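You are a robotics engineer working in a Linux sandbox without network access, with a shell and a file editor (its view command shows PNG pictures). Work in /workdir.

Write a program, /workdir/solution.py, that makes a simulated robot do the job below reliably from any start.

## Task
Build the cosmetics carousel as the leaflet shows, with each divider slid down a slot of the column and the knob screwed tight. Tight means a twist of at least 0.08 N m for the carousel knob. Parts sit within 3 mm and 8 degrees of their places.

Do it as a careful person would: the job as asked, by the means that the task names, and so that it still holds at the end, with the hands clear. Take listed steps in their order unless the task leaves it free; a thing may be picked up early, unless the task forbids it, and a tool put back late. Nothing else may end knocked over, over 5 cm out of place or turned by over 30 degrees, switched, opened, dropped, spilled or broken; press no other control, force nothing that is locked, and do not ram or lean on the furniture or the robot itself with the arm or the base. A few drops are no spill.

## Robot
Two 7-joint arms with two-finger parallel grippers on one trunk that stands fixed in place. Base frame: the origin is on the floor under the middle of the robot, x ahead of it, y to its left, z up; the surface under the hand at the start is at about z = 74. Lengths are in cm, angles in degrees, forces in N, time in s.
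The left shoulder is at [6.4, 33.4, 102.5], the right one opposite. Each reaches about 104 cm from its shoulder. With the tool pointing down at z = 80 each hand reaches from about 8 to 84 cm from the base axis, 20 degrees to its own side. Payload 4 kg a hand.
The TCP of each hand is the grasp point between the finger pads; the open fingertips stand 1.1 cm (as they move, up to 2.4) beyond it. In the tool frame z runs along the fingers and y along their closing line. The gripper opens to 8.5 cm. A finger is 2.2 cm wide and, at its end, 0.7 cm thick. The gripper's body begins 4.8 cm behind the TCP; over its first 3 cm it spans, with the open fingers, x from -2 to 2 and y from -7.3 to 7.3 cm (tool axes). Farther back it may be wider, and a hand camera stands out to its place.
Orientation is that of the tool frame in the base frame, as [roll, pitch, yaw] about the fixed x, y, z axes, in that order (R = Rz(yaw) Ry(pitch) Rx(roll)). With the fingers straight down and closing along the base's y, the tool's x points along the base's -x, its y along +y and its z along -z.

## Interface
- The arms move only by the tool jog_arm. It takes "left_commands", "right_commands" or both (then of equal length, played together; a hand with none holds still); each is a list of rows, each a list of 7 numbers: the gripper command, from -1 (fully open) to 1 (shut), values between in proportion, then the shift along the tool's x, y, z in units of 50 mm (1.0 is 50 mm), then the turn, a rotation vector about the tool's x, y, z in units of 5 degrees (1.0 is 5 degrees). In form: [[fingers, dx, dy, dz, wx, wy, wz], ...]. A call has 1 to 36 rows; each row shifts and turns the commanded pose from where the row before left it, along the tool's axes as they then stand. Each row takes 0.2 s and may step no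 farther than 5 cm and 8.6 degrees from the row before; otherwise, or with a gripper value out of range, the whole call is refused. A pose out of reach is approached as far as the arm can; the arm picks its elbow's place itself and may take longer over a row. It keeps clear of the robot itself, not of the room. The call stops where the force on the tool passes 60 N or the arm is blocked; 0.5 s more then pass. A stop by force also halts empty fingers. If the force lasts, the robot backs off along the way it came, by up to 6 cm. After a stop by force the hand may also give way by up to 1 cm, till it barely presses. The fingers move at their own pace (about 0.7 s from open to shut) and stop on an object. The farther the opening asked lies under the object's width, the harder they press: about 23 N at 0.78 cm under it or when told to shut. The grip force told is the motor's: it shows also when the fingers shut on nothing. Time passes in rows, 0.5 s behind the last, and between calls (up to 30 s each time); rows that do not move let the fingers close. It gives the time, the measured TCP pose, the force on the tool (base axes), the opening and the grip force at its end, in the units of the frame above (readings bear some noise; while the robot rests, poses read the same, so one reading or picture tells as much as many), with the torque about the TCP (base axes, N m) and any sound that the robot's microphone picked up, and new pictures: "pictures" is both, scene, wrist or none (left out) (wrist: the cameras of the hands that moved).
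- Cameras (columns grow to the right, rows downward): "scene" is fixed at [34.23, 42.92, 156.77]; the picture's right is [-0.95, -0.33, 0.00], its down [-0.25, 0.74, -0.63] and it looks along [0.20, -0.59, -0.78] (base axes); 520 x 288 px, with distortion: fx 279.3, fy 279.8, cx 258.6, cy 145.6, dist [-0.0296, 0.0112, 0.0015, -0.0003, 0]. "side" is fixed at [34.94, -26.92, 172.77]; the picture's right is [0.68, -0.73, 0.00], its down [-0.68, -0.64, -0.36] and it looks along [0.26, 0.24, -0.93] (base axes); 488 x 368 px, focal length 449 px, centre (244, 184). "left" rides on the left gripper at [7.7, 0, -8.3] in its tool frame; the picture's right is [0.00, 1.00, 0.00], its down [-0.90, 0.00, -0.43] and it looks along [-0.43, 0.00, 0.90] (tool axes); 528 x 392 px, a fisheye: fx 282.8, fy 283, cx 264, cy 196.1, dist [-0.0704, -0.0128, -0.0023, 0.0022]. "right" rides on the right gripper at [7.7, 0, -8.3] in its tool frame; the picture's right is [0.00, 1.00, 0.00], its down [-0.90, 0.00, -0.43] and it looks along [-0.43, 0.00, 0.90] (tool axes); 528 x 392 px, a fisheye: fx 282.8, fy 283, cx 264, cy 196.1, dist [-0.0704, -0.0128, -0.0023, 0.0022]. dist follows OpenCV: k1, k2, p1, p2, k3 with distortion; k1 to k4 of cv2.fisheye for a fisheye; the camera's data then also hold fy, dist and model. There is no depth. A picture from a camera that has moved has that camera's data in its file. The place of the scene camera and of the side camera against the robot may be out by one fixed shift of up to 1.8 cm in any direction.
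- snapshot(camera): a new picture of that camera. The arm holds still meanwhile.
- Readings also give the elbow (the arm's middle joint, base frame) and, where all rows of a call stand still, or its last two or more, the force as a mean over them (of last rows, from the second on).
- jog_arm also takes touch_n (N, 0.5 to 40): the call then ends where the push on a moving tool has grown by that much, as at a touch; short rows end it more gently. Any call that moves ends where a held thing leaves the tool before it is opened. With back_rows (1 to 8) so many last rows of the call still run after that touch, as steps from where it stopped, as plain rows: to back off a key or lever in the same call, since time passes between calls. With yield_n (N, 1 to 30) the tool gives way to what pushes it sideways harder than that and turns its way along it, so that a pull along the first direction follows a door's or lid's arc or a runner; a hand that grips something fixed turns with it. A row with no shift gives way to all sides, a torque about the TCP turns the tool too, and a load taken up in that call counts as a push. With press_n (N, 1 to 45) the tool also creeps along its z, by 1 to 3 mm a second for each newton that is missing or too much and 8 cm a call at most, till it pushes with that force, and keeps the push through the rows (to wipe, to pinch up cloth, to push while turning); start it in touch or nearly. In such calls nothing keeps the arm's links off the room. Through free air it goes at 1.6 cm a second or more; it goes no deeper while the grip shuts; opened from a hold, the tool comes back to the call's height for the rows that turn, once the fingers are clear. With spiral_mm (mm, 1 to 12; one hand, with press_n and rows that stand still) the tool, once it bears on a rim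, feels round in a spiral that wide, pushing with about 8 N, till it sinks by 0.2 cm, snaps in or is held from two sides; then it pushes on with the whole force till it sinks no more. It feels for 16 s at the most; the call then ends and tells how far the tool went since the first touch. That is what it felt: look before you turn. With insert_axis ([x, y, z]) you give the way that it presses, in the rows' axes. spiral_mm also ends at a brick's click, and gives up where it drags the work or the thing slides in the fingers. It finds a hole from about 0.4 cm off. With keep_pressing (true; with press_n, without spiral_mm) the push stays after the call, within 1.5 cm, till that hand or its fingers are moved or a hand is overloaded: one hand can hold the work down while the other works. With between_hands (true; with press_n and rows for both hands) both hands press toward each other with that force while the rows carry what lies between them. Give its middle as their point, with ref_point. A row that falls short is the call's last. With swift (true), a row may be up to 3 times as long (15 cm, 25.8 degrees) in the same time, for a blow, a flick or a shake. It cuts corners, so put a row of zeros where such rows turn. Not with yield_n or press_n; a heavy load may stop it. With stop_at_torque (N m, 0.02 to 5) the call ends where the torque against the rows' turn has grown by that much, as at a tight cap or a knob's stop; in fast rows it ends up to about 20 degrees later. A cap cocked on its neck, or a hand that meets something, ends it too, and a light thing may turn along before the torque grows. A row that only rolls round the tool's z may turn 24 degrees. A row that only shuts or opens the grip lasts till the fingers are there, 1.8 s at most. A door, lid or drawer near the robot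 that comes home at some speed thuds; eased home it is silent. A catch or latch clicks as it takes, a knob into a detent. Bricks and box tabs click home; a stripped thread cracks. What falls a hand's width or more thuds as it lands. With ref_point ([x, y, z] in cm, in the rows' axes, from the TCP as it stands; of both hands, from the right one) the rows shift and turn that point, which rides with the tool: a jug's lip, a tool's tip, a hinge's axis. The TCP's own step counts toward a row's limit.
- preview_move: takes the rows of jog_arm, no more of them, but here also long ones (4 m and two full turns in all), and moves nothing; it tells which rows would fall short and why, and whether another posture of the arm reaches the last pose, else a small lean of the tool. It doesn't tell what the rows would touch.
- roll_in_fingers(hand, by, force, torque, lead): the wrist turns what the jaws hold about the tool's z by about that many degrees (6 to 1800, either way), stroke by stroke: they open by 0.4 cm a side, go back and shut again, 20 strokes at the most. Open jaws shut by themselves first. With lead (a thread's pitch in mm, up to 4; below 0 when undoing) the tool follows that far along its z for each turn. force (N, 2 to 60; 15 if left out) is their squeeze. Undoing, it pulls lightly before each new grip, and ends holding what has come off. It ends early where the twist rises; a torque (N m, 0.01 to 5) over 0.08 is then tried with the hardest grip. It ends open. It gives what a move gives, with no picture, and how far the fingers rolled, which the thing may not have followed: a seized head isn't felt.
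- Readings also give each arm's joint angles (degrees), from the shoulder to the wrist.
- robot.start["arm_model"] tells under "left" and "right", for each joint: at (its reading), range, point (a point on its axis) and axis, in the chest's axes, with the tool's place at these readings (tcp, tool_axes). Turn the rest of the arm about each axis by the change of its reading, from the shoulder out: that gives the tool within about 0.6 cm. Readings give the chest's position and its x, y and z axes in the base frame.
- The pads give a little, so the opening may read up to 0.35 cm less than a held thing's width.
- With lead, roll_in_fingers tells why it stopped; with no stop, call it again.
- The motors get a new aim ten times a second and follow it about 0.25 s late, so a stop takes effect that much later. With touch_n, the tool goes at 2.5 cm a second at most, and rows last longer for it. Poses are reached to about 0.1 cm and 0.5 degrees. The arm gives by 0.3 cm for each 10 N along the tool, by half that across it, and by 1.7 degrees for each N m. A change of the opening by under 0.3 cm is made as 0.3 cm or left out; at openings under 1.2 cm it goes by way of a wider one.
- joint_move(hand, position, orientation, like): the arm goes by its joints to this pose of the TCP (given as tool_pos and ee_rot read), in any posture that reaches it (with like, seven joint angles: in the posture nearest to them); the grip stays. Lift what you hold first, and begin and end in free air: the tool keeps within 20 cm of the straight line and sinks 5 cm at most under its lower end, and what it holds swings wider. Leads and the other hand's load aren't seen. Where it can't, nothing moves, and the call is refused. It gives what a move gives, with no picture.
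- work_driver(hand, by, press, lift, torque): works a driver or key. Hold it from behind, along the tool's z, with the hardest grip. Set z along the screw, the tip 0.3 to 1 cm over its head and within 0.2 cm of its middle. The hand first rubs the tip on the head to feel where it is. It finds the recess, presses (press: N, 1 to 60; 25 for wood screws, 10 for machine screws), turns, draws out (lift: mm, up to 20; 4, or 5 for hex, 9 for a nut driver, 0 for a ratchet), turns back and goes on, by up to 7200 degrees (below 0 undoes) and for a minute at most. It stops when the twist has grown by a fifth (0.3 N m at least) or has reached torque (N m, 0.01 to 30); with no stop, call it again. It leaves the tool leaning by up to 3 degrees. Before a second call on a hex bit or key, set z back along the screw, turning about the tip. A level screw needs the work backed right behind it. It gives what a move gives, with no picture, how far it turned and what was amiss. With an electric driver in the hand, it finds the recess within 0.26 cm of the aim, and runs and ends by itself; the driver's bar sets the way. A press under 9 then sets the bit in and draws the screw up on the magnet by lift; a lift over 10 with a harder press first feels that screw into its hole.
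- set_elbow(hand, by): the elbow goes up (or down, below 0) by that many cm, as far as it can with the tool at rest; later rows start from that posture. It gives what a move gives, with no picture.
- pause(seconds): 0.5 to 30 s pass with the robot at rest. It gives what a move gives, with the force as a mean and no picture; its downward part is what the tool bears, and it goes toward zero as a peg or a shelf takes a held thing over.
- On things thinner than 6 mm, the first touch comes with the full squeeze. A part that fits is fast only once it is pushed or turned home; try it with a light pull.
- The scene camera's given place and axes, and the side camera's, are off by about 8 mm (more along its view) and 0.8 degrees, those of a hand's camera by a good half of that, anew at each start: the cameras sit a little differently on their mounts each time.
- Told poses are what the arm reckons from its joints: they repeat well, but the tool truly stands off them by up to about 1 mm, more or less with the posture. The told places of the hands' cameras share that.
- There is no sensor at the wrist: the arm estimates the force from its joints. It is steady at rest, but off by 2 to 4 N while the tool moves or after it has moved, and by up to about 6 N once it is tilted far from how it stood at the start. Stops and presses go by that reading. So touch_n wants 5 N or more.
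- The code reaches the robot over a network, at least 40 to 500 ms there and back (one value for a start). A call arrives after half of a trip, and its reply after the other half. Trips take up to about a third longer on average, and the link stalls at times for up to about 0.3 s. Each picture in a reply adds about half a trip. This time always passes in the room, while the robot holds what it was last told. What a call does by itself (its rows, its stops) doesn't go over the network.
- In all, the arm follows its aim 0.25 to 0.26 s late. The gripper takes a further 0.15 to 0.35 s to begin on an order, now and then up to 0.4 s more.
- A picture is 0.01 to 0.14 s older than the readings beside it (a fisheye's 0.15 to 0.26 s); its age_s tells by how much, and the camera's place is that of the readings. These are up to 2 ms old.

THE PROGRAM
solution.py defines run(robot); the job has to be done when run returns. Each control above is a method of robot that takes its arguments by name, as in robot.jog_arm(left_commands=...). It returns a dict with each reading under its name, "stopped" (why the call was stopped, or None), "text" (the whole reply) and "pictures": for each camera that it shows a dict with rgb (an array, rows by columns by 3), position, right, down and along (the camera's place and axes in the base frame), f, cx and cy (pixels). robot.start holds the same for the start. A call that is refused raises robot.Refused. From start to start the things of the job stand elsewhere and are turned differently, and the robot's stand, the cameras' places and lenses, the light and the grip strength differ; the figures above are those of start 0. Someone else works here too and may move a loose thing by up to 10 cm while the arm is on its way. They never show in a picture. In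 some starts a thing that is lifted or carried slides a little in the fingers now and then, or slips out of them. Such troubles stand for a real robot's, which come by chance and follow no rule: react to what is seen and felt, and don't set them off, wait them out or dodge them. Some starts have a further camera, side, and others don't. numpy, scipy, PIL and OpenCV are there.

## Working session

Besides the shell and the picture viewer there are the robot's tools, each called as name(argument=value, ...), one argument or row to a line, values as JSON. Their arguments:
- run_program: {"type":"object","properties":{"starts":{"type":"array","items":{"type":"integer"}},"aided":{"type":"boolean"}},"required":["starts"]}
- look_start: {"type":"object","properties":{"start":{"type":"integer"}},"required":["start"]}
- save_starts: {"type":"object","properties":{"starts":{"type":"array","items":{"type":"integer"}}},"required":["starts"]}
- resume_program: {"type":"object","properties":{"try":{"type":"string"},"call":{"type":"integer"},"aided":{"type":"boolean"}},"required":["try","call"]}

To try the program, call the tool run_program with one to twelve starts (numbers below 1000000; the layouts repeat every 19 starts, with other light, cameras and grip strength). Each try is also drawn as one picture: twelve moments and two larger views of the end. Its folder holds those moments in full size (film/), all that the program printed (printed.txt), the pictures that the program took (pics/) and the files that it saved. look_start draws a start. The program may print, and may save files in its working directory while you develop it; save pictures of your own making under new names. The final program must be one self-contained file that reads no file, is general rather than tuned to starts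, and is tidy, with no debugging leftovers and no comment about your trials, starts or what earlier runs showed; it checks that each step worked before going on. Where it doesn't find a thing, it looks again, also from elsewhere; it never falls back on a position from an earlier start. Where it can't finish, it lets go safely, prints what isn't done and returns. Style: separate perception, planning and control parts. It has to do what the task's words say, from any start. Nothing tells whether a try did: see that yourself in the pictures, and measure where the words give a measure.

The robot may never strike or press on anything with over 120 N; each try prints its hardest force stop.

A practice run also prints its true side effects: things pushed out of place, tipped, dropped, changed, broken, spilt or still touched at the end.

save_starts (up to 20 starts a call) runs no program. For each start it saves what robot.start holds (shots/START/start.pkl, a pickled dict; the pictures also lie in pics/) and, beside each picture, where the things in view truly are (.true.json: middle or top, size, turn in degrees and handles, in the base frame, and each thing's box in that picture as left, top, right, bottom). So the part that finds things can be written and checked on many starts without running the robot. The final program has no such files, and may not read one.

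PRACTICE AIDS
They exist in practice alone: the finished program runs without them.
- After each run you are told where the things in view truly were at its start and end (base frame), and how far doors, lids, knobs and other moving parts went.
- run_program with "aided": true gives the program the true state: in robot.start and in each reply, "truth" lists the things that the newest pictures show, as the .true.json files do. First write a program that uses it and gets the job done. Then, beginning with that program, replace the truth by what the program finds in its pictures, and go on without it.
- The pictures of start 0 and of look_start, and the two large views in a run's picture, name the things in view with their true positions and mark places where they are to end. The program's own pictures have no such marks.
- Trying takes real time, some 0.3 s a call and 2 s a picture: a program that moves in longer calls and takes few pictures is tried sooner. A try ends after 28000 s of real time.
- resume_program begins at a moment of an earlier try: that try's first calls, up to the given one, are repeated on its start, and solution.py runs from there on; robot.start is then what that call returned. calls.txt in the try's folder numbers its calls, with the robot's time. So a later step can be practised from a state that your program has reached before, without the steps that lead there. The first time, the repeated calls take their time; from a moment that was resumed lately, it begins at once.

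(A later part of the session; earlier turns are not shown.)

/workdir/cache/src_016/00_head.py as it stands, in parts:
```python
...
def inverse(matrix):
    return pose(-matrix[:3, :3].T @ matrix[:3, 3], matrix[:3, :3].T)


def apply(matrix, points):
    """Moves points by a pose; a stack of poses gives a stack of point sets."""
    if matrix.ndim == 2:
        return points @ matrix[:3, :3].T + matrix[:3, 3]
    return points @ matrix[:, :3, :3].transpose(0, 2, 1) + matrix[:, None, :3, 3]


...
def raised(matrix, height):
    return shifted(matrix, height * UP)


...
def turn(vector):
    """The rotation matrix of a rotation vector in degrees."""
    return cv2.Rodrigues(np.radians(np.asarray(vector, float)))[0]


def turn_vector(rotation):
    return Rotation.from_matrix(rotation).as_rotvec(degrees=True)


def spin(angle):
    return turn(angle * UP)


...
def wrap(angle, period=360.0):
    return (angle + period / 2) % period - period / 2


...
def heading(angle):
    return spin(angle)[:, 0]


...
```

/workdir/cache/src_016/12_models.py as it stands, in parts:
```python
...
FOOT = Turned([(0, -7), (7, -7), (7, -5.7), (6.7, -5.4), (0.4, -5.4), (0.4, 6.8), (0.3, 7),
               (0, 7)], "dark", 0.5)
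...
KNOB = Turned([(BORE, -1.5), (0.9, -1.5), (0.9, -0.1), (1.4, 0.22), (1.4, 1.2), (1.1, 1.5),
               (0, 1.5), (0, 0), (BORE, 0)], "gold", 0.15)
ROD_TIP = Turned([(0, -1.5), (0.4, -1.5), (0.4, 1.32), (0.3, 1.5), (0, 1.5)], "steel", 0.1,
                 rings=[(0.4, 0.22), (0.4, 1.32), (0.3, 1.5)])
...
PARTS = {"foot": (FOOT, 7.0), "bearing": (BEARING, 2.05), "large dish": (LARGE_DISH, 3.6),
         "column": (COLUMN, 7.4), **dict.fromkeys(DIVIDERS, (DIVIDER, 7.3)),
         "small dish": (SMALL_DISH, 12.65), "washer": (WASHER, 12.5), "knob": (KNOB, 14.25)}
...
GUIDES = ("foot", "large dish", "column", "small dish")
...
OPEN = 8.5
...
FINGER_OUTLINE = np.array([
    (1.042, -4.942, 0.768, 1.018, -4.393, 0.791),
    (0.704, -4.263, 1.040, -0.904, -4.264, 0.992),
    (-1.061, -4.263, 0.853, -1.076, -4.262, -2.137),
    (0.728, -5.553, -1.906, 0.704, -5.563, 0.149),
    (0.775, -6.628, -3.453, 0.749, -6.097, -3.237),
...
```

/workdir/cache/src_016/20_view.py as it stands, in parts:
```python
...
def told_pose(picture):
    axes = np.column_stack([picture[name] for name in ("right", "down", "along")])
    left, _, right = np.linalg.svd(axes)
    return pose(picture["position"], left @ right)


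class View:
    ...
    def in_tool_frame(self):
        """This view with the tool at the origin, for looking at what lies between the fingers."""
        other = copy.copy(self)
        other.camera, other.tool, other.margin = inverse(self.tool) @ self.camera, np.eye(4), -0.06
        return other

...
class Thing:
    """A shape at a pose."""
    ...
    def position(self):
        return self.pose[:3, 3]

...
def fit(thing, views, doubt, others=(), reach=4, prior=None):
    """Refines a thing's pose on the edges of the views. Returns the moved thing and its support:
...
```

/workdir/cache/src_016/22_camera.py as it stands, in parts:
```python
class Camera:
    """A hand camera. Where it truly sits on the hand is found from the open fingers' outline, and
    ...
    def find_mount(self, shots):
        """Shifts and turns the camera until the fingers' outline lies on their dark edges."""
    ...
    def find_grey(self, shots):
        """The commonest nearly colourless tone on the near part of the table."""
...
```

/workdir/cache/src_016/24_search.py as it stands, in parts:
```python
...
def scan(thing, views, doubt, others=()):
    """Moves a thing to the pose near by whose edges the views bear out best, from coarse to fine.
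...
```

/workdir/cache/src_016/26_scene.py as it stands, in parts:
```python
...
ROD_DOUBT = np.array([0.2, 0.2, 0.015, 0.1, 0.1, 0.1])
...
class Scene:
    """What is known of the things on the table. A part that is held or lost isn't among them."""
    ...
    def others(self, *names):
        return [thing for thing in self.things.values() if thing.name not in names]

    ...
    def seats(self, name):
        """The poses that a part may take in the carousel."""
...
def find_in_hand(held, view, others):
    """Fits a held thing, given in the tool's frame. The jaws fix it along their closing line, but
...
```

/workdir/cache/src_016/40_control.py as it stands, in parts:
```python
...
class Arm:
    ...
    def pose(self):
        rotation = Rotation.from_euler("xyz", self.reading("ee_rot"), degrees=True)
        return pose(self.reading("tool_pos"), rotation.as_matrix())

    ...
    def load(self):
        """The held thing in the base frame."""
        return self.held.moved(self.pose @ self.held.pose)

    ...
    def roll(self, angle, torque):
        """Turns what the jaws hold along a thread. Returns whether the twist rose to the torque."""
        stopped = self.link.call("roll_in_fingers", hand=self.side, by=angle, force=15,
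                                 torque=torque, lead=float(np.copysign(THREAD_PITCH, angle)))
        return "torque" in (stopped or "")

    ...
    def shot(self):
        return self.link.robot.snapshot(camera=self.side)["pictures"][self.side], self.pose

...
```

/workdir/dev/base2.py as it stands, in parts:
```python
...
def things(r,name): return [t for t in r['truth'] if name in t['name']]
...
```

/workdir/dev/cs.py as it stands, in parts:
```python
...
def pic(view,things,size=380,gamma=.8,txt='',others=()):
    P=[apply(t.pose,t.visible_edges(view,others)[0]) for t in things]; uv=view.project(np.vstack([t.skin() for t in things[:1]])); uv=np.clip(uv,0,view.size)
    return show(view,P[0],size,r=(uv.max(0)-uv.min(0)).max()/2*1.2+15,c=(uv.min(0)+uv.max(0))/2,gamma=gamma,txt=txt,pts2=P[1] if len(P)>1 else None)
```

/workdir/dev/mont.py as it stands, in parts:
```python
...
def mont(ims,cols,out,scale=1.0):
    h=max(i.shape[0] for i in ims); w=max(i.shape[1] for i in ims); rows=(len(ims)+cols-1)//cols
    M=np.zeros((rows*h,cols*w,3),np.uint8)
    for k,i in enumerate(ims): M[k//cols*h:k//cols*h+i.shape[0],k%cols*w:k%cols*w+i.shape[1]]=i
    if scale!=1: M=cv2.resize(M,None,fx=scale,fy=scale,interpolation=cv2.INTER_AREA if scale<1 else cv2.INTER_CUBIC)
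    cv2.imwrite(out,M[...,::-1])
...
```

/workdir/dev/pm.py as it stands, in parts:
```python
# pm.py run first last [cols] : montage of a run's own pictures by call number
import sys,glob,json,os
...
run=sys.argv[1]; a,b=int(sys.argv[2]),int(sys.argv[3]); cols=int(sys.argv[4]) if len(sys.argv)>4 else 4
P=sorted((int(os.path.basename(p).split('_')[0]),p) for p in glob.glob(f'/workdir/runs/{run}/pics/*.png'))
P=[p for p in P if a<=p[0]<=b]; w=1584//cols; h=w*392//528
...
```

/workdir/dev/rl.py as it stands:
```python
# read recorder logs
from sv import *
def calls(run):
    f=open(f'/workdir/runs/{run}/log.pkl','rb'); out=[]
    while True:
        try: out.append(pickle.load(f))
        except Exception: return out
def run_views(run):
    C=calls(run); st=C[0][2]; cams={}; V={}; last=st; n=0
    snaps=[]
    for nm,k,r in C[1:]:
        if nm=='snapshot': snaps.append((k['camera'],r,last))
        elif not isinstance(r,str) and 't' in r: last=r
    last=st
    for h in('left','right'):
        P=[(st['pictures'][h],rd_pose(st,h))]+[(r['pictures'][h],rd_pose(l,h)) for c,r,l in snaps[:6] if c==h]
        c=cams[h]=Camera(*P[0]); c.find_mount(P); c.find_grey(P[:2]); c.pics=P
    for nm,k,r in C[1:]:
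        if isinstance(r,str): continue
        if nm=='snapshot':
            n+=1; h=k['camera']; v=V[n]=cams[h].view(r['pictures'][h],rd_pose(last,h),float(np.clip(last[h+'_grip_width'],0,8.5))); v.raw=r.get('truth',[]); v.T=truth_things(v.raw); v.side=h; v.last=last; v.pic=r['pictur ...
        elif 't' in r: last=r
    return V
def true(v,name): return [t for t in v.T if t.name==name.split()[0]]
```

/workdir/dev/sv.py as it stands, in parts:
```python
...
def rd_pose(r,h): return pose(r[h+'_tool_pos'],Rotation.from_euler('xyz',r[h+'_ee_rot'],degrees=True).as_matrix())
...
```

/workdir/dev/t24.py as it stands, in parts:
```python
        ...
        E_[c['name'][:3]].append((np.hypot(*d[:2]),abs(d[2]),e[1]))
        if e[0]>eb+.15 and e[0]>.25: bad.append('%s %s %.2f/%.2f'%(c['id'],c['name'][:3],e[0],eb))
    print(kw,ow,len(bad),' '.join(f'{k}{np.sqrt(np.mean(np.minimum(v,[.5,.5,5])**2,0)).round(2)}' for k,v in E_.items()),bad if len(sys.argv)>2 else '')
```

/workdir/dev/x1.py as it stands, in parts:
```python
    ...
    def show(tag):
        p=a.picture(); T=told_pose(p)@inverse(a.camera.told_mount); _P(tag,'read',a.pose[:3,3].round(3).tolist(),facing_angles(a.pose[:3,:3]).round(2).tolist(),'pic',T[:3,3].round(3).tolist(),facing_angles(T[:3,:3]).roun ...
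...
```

```bash
cd /workdir; cat > dev/up.py <<'E'
# views of unaided runs from their pics folder
from cs import *
class UP_:
    def __init__(s,run):
        n=run.split('start')[1]; st=pickle.load(open(f'/workdir/shots/{n}/start.pkl','rb')); s.P={}
        for p in glob.glob(f'/workdir/runs/{run}/pics/*.png'):
            k,h=os.path.basename(p)[:-4].split('_')
            if int(k) and h in('left','right'): s.P[int(k)]=(h,p)
        s.cams={h:Camera(st['pictures'][h],rd_pose(st,h)) for h in('left','right')}
        for h,c in s.cams.items():
            S=[c.first_shot]+[s.shot(k) for k in sorted(s.P)[:6] if s.P[k][0]==h]; c.find_mount(S); c.find_grey(S[:2])
    def shot(s,k):
        h,p=s.P[k]; j=json.load(open(p[:-3]+'json')); j['rgb']=cv2.imread(p)[...,::-1].copy()
        return j,told_pose(j)@inverse(s.cams[h].told_mount)
    def view(s,k,width=OPEN): return s.cams[s.P[k][0]].view(*s.shot(k),width)
def stack(xy,yaw,upto):
    S=Scene(); S.things['foot']=Thing('foot',FOOT,pose([*xy,81])); S.built=['foot']
    for name in list(PARTS)[1:list(PARTS).index(upto)+1]:
        p=S.seats(name)[0]
        if name=='column': p=p@pose(rotation=spin(yaw))
        S.things[name]=Thing(name,PARTS[name][0],p); S.built.append(name)
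    return S
E
cat > dev/u1.py <<'E'
from up import *
ims=[]
for run,ks,w,xy,yaw,upto in (('018_start111',(134,136),.4,(46.1,0),1,'column'),('018_start101',(287,290),2.8,(46.1,0),0,'washer'),('018_start101',(301,303),2.8,(46.1,0),0,'washer')):
    U=UP_(run); V=[U.view(k,w) for k in ks]; S=stack(xy,yaw,upto)
    print(run,[v.tool[:3,3].round(2) for v in V])
    tip=Thing('rod',ROD_TIP,raised(S.things['foot'].pose,5.5)); o=S.others('foot')
    r,sc=scan(tip,V,ROD_DOUBT,o); f,sup=fit(r,V,ROD_DOUBT,o,prior=tip.pose); print(' rod',r.position,sc,f.position,sup)
    for g in [n for n in S.built if n in GUIDES[1:]]+['washer']*(upto=='washer'):
        th=S.things[g]; r,sc=scan(th,V,np.r_[.3,.3,.02,.1,.1,3],S.others(g)); f2,sup=fit(r,V,np.r_[.3,.3,.02,.1,.1,3],S.others(g)); print('  ',g,f2.position,round(sup,2))
    for v in V: ims.append(pic(v,[f],380,others=o))
mont(ims,4,'/workdir/v/a.png')
E
cd dev; python3 u1.py
```

```text
018_start111 [array([39.28, -7.63, 98.16]), array([42.32, -0.08, 98.16])]
 rod [45.911  0.006 86.444] 0.15590791397030007 [45.803  0.041 86.499] 0.46447629574964067
   large dish [45.167 -0.065 77.574] 0.25
   column [45.444 -0.111 81.38 ] 0.11
018_start101 [array([40.17, -6.09, 92.88]), array([44.72, -1.55, 92.64])]
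 rod [46.17  -0.033 86.493] 0.45302372310834926 [46.162 -0.029 86.5  ] 0.8477814483827905
   large dish [46.332  0.045 77.68 ] 0.53
   column [45.239  0.325 81.363] 0.0
   small dish [46.224  0.058 86.696] 0.42
   washer [46.192  0.02  86.524] 0.84
018_start101 [array([40.09, -5.98, 92.63]), array([44.7 , -1.44, 92.66])]
 rod [45.856  0.395 86.543] 0.4752701791106395 [45.787  0.372 86.507] 0.7257082483929107
   large dish [45.954  0.476 77.58 ] 0.41
   column [45.907 -0.731 81.419] 0.0
   small dish [45.738  0.349 86.703] 0.47
   washer [45.762  0.437 86.507] 0.68
```

View /workdir/v/a.png

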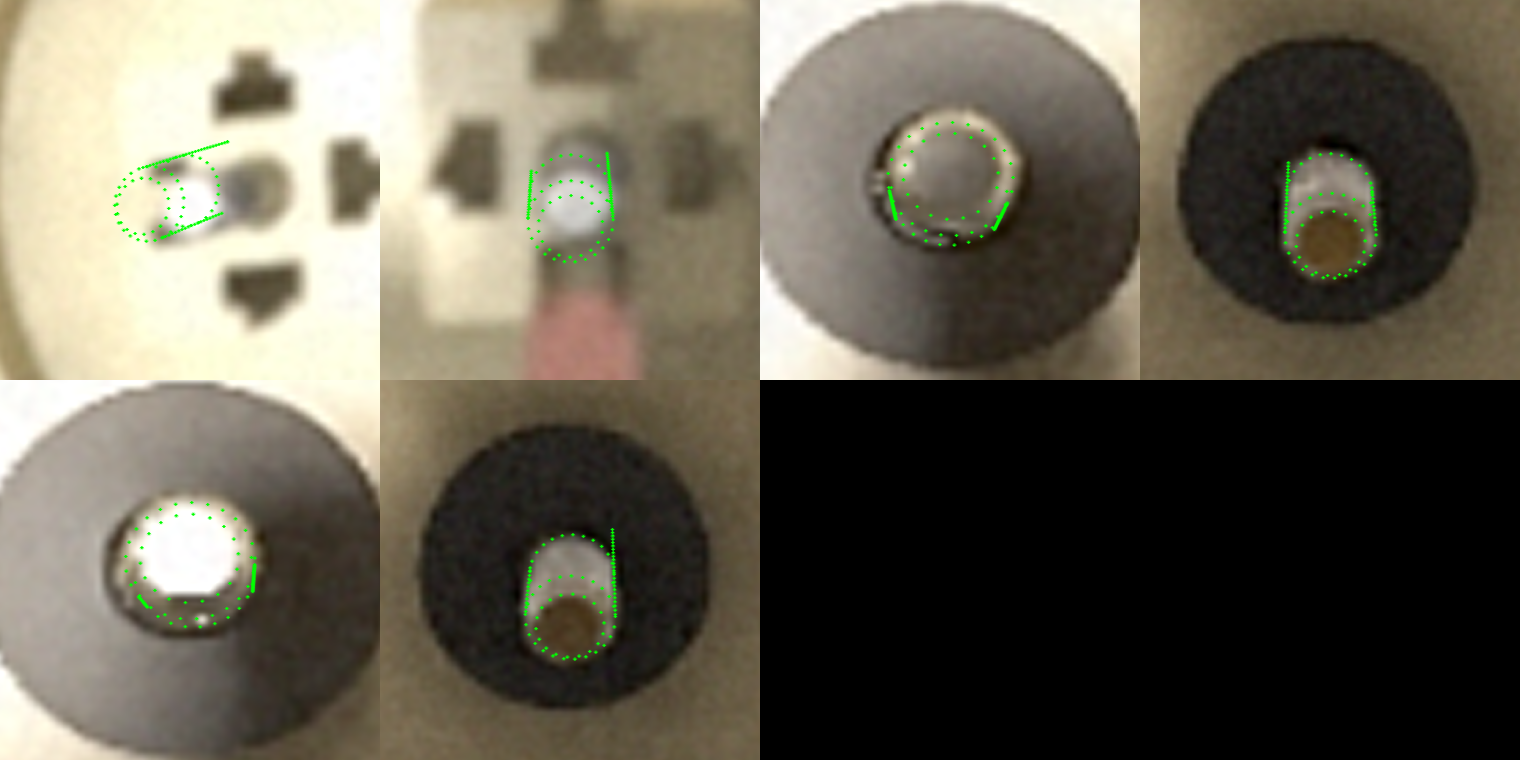

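```bash
cd /workdir; cat > dev/u2.py <<'E'
from up import *
ends = np.concatenate([FINGER_OUTLINE[:, ::-1], FINGER_OUTLINE * [1, -1, 1]]); pts=np.linspace(ends[:, 0], ends[:, 1], 8).reshape(-1, 3)
for r in sorted(glob.glob('/workdir/runs/01[678]_*')):
    U=UP_(r.split('/')[-1]); o=[]
    for h,c in U.cams.items():
        o.append('%s told %s d %s rot %s'%(h[0],c.told_mount[:3,3].round(2),(c.mount[:3,3]-c.told_mount[:3,3]).round(2),turn_vector(c.mount[:3,:3]@c.told_mount[:3,:3].T).round(2)))
    print(r[-3:],' | '.join(o))
U=UP_('018_start111'); ims=[]
for k in (6,5):
    v=U.view(k); ims.append(show(v,apply(v.tool,pts),790,r=200,c=(264,300),gamma=.5))
mont(ims,2,'/workdir/v/a.png')
E
cd dev; python3 u2.py
```

```text
100 l told [ 7.72 -0.05 -8.32] d [-0.29 -0.43  0.28] rot [-0.16 -0.1   0.02] | r told [ 7.71 -0.02 -8.26] d [ 0.43  0.06 -0.18] rot [ 0.18  0.41 -0.08]
102 l told [ 7.73 -0.02 -8.32] d [-0.14 -0.69  0.09] rot [ 0.4   0.03 -0.16] | r told [ 7.72 -0.01 -8.26] d [-0.17 -0.26 -0.26] rot [ 0.18 -0.12  0.08]
104 l told [ 7.73  0.01 -8.34] d [-0.13 -0.1  -0.22] rot [-0.25  0.23 -0.52] | r told [ 7.68  0.   -8.25] d [ 0.58  0.12 -0.34] rot [-0.23 -0.12 -0.21]
105 l told [ 7.71 -0.02 -8.31] d [ 0.02 -0.25  0.17] rot [-0.14  0.11 -0.24] | r told [ 7.69 -0.01 -8.26] d [-0.02 -0.33  0.03] rot [-0.05 -0.41  0.2 ]
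106 l told [ 7.71  0.02 -8.31] d [0.39 0.33 0.02] rot [-0.24  0.1  -0.12] | r told [ 7.7   0.   -8.27] d [0.35 0.16 0.32] rot [-0.18  0.16 -0.02]
108 l told [ 7.66  0.04 -8.33] d [ 0.22 -0.27 -0.58] rot [-0.04  0.15 -0.31] | r told [ 7.68  0.01 -8.28] d [-0.16  0.45  0.03] rot [ 0.04 -0.74  0.54]
109 l told [ 7.65  0.01 -8.19] d [ 0.55 -0.1  -1.11] rot [-0.09  0.02 -0.15] | r told [ 7.71 -0.02 -8.27] d [ 0.07 -0.09 -0.56] rot [-0.01 -0.09 -0.17]
114 l told [ 7.66  0.01 -8.35] d [ 0.25  0.04 -0.09] rot [-0.5   0.02 -0.14] | r told [ 7.66 -0.04 -8.27] d [-0.16 -0.09  0.53] rot [-0.12 -0.24  0.38]
115 l told [ 7.68  0.01 -8.32] d [ 0.04  0.15 -0.51] rot [ 0.01 -0.15  0.06] | r told [ 7.72  0.   -8.26] d [ 0.42 -0.15 -0.48] rot [-0.07  0.24 -0.2 ]
117 l told [ 7.7  -0.01 -8.31] d [ 0.25  0.1  -0.05] rot [-0.29 -0.25  0.1 ] | r told [ 7.68 -0.02 -8.27] d [ 0.06  0.24 -0.52] rot [ 0.12 -0.12 -0.25]
101 l told [ 7.65 -0.03 -8.31] d [ 0.42 -0.01 -0.72] rot [-0.66  0.43  0.48] | r told [ 7.7  -0.02 -8.27] d [-0.45 -0.17 -0.19] rot [ 0.02 -0.07  0.05]
103 l told [ 7.69 -0.04 -8.32] d [-0.12  0.31 -0.13] rot [ 0.39  0.34 -0.32] | r told [ 7.7  -0.02 -8.26] d [-0.03 -0.35 -0.88] rot [-0.5   0.15 -0.26]
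107 l told [ 7.87  0.05 -8.22] d [-0.99  0.1   0.19] rot [ 0.05 -0.76  0.42] | r told [ 7.67  0.01 -8.28] d [-0.03 -0.04  0.37] rot [-0.54 -0.43  0.33]
110 l told [ 7.67  0.04 -8.34] d [ 0.08  0.06 -0.17] rot [-0.28 -0.32  0.29] | r told [ 7.65  0.03 -8.27] d [-0.59  0.11  0.4 ] rot [ 0.38  0.16 -0.45]
111 l told [ 7.67  0.01 -8.31] d [0.05 0.14 0.67] rot [-0.19  0.11 -0.01] | r told [ 7.2  -0.01 -7.28] d [ 1.12 -0.2  -0.71] rot [-0.62 -1.49 -1.08]
112 l told [ 7.7   0.02 -8.31] d [-0.12 -0.6   0.02] rot [ 0.12 -0.1  -0.02] | r told [ 7.67 -0.   -8.17] d [ 0.53  0.22 -1.13] rot [-0.01 -0.18 -0.34]
113 l told [ 7.67 -0.03 -8.33] d [-0.58 -0.07  0.54] rot [ 0.06 -0.05  0.07] | r told [ 7.68 -0.01 -8.28] d [-0.34 -0.13 -0.52] rot [-0.5  -0.24 -0.23]
116 l told [ 7.68 -0.   -8.3 ] d [-0.5   0.21  0.84] rot [-0.39 -0.01 -0.44] | r told [ 7.73 -0.01 -8.24] d [-0.52 -0.05 -0.45] rot [-0.08 -0.22 -0.15]
118 l told [ 7.67 -0.01 -8.33] d [ 0.59  0.16 -0.82] rot [-0.52 -0.19 -0.16] | r told [ 7.66 -0.04 -8.27] d [ 0.97  0.22 -0.77] rot [-0.04 -0.78  0.06]
```

View /workdir/v/a.png

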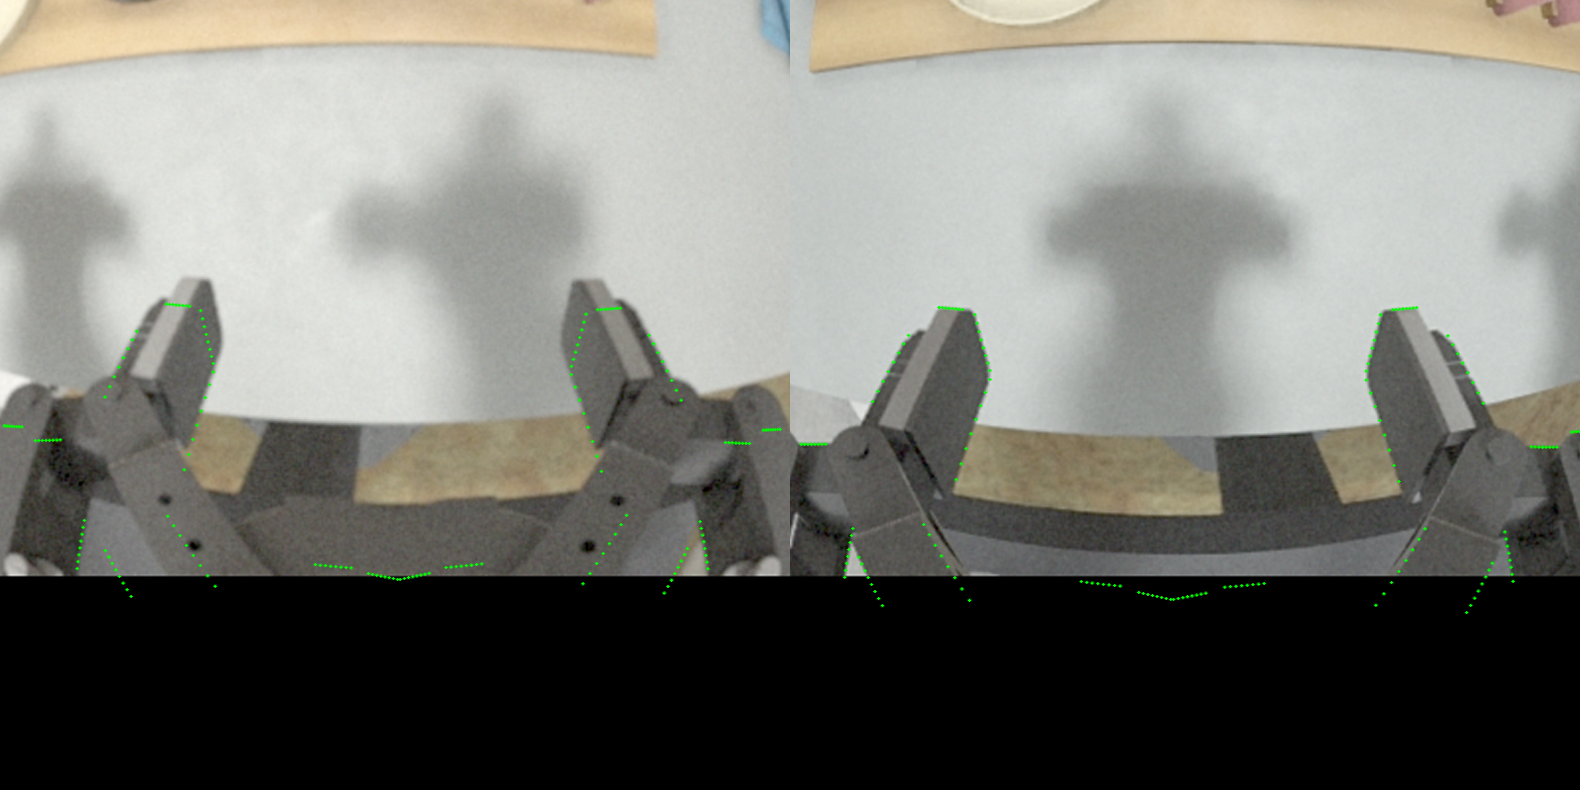

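```bash
cd /workdir; cat > dev/u3.py <<'E'
from up import *
ims=[]
for r in sorted(glob.glob('/workdir/runs/01[678]_*')):
    run=r.split('/')[-1]
    if '111' in run: continue
    C=[l.split() for l in open(r+'/calls.txt')]; U=UP_(run); K=sorted(U.P); snaps=[int(c[0]) for c in C if c[3]=='snapshot']; k_of=dict(zip(snaps,K))
    first=[int(c[0]) for c in C if c[3]=='roll_in_fingers'][0]; i=snaps.index(first-1)
    idx=[i] if '101' not in run else [K.index(296),K.index(310),i]
    for i in idx:
        o=[]
        h=Thing('knob',KNOB,pose([0,0,1.85],turn(180*X)))
        for k in K[i-3:i+1]:
            v=U.view(k,2.78); h=find_in_hand(h,v,[]); o.append('%.2f/%.2f'%(h.position[2],apply(v.tool,h.position)[2]))
            if '101' in run and k in(292,296,366,371): ims.append(pic(v.in_tool_frame(),[h],390))
        print(run[-3:],U.P[k][0][0],k,' '.join(o),'tool z %.2f'%v.tool[2,3],'calls between',snaps[i]-snaps[i-1]-1,'dt %.0f'%(float(C[snaps[i]-1][1])-float(C[snaps[i-1]-1][1])))
mont(ims,4,'/workdir/v/a.png')
E
cd dev; python3 u3.py
```

```text
100 l 400 1.88/90.80 1.94/90.78 1.93/90.95 1.92/89.10 tool z 91.02 calls between 2 dt 5
102 r 333 1.74/90.94 1.79/90.99 1.76/91.00 1.73/89.04 tool z 90.77 calls between 2 dt 6
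104 r 354 1.75/90.90 1.79/90.95 1.80/90.89 1.77/89.12 tool z 90.89 calls between 2 dt 6
105 r 367 1.77/90.94 1.85/90.82 1.85/90.97 1.84/89.06 tool z 90.90 calls between 2 dt 7
106 l 311 1.82/90.93 1.82/90.83 1.81/90.92 1.78/89.07 tool z 90.85 calls between 2 dt 5
108 l 344 1.93/90.88 1.94/90.87 1.91/90.93 1.89/89.03 tool z 90.92 calls between 2 dt 6
109 l 353 1.87/90.77 1.90/90.81 1.90/90.96 1.88/89.06 tool z 90.94 calls between 2 dt 6
114 r 289 1.81/90.78 1.82/90.79 1.83/90.87 1.79/89.04 tool z 90.83 calls between 3 dt 7
115 r 342 1.90/90.85 1.91/90.76 1.90/90.92 1.81/89.07 tool z 90.87 calls between 3 dt 24
117 l 351 1.79/90.94 1.86/90.78 1.85/90.97 1.83/89.06 tool z 90.89 calls between 2 dt 6
101 r 296 1.89/90.99 1.91/90.73 1.90/90.94 1.84/89.21 tool z 91.06 calls between 3 dt 24
101 r 310 1.86/90.78 1.88/90.78 1.87/90.84 1.87/89.14 tool z 91.01 calls between 3 dt 24
101 r 371 1.85/90.78 1.83/90.77 1.81/90.86 1.80/89.15 tool z 90.95 calls between 3 dt 23
103 r 293 1.87/90.79 1.90/90.83 1.90/90.87 1.82/89.04 tool z 90.86 calls between 3 dt 22
107 r 294 1.89/90.69 1.91/90.79 1.90/90.87 1.84/89.08 tool z 90.92 calls between 3 dt 7
110 r 304 1.69/90.85 1.76/90.92 1.74/90.95 1.72/89.01 tool z 90.73 calls between 2 dt 6
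112 r 288 1.84/90.74 1.89/90.79 1.90/90.91 1.89/89.06 tool z 90.94 calls between 2 dt 5
113 r 288 2.02/90.62 2.04/90.74 2.02/90.92 2.02/88.98 tool z 91.00 calls between 3 dt 7
116 r 292 1.68/90.95 1.71/90.89 1.70/90.96 1.66/89.00 tool z 90.66 calls between 2 dt 7
118 r 290 1.81/90.96 1.89/90.83 1.90/90.96 1.87/89.07 tool z 90.94 calls between 2 dt 6
```

View /workdir/v/a.png

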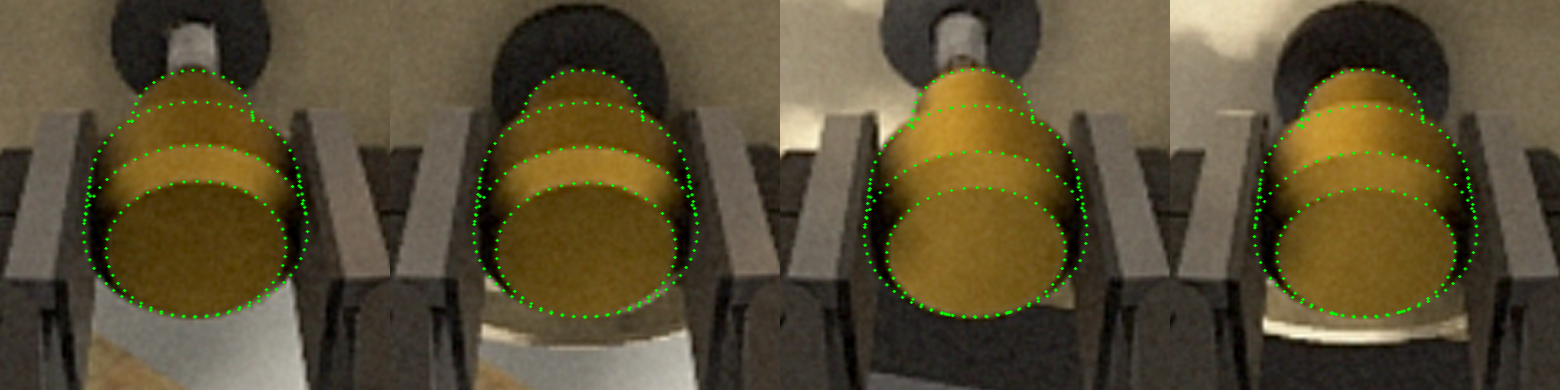

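```bash
cd /workdir; cat > dev/u4.py <<'E'
from rl import *
for r in sorted(glob.glob('/workdir/runs/0*/log.pkl'))[::1]:
    run=r.split('/')[-2]
    if run[:3] not in('010','011','013','014','015'): continue
    worst=[]; n=0; last=None
    for nm,k,x in calls(run)[1:]:
        if isinstance(x,str): continue
        n+=1
        if nm!='snapshot': continue
        T=x.get('truth',[]); col=[t for t in T if 'column' in t['name'] and 'centre' in t and abs(t['centre'][2]-81.4)<.15]
        if not col: continue
        c=col[0]; e=[]
        for t in T:
            if 'divider' in t['name'] and 'centre' in t and abs(t['centre'][2]-81.3)<.25 and np.hypot(*(np.array(t['centre'])-c['centre'])[:2])<5.2:
                d=min(np.linalg.norm(np.array(t['centre'][:2])-c['centre'][:2]-4.4*heading(c['yaw']+q)[:2]) for q in(0,90,180,270))
                e.append((round(d,2),round(wrap(t['yaw']-c['yaw'],90)),round(t['tilt'],0)))
        if e: worst.append((max(e),n)); last=e if len(e)>=len(last or []) else last
    if worst: print(run,'worst',max(worst),'last',' '.join('%.2f/%d/%d'%x for x in last))
E
cd dev; python3 u4.py | sed 's/np.float64//g'
```

```text
010_start20 worst (((0.13), 0, 0), 167) last 0.08/0/0 0.08/-1/0 0.02/0/0 0.10/1/0
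010_start21 worst (((0.18), 2, 0), 233) last 0.11/2/0
010_start22 worst (((0.18), -3, 0), 124) last 0.18/-3/0
011_start21 worst (((0.13), -2, 0), 240) last 0.13/-2/0 0.10/0/0 0.03/0/0 0.03/0/0
011_start24 worst (((0.18), -2, 0), 179) last 0.10/-1/0 0.08/-1/0 0.08/0/0 0.02/0/0
011_start29 worst (((0.23), -4, 0), 352) last 0.18/-3/0 0.05/2/0 0.15/1/0 0.05/-1/0
011_start43 worst (((0.16), 0, 0), 190) last 0.05/-1/0 0.05/-1/0 0.11/-1/0 0.05/0/0
011_start47 worst (((0.05), 1, 0), 196) last 0.05/1/0
013_start29 worst (((0.15), 2, 0), 177) last 0.05/2/0 0.05/0/0 0.05/1/0
013_start38 worst (((0.16), 0, 0), 349) last 0.10/-1/0 0.10/0/0 0.16/0/0 0.02/0/0
013_start43 worst (((0.18), -1, 0), 346) last 0.08/-2/0 0.13/-1/0 0.18/-1/0 0.08/0/0
013_start47 worst (((0.25), -3, 0), 222) last 0.06/0/0 0.05/-1/0 0.06/0/0 0.10/1/0
014_start39 worst (((0.53), 10, 0), 344) last 0.40/-8/0 0.17/4/0
014_start40 worst (((0.18), -1, 180), 431) last 0.10/1/0 0.14/0/180 0.10/0/0
015_start41 worst (((0.16), 0, 0), 659) last 0.10/0/0 0.02/0/0 0.08/-1/180
015_start42 worst (((0.14), 0, 0), 519) last 0.14/-1/0 0.09/0/0 0.09/-1/0
```

```bash
cd /workdir; ls; ls src; wc -l src/*.py; cat src/22_camera.py
```

```text
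cache
dev
pics
runs
shots
solution.py
src
start0
tools_truth.py
v
00_head.py
10_shapes.py
12_models.py
20_view.py
22_camera.py
24_search.py
26_scene.py
30_reach.py
32_plan.py
40_control.py
50_job.py
   162 src/00_head.py
   127 src/10_shapes.py
   126 src/12_models.py
   298 src/20_view.py
    46 src/22_camera.py
   200 src/24_search.py
   286 src/26_scene.py
    64 src/30_reach.py
   393 src/32_plan.py
   207 src/40_control.py
   391 src/50_job.py
  2300 total
class Camera:
    """A hand camera. Where it truly sits on the hand is found from the open fingers' outline, and
    its colour cast from the bare table. A shot is a picture with the tool's pose."""

    def __init__(self, picture, tool):
        self.told_mount = inverse(tool) @ told_pose(picture)
        self.mount, self.grey, self.first_shot = self.told_mount, None, (picture, tool)

    def view(self, picture, tool, width=OPEN):
        return View(picture, self.mount, tool, width, self.grey)

    def foresee(self, tool, width):
        """A stand-in for the view from a tool pose; only its geometry is of use."""
        return self.view(self.first_shot[0], tool, width)

    def find_mount(self, shots):
        """Shifts and turns the camera until the fingers' outline lies on their dark edges."""
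        views = [View(picture, self.told_mount, np.eye(4), OPEN) for picture, _ in shots]
        eye = pose(views[0].eye)
        ends = np.concatenate([FINGER_OUTLINE[:, ::-1], FINGER_OUTLINE * [1, -1, 1]])
        points = np.linspace(ends[:, 0], ends[:, 1], 8).reshape(-1, 3) - eye[:3, 3]
        tangents = np.tile(unit(ends[:, 1] - ends[:, 0]), (8, 1))
        shifts = grid(spread(1.2, 0.15), spread(1.2, 0.15), spread(1.2, 0.3)) + eye[:3, 3]
        pixels, normals = views[0].edge_marks(points[48:144] + shifts[:, None], tangents[48:144])
        contrasts = [lookup(view.tones(), pixels + 3 * normals)
                     - lookup(view.tones(), pixels - 3 * normals) for view in views]
        scores = sum(np.tanh(contrast.mean(2) / 30) for contrast in contrasts).mean(1)
        place = pose(shifts[scores.argmax()])
        for reach, widths in ((8, (8, 6, 4)), (6, (4, 3, 3)), (4, (3, 2, 1.5)),
                              (2.5, (1.0, 0.7, 0.5, 0.5))):
            marks = [Marks(view, place, points, tangents, reach, rising=True) for view in views]
            place = settle(marks, place, eye, [0.7] * 6, widths)
        self.mount = eye @ inverse(place) @ self.told_mount

    def find_grey(self, shots):
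        """The commonest nearly colourless tone on the near part of the table."""
        points, samples = grid(np.arange(28.0, 50), np.arange(-50.0, 50), [TABLE_GUESS]), []
        for view in (self.view(*shot) for shot in shots):
            pixels = view.project(points)
            samples.append(lookup(view.rgb, pixels[lookup(view.clear(), pixels) > 0.99]))
        samples = np.vstack(samples).astype(float) + 4
        tints = np.log(samples[:, [0, 2]] / samples[:, [1]])
        usable = (np.abs(tints).max(1) < 0.25) & (samples.min(1) > 70) & (samples.max(1) < 250)
        self.grey = np.median(samples[usable], 0) if usable.any() else np.full(3, 190.0)
```

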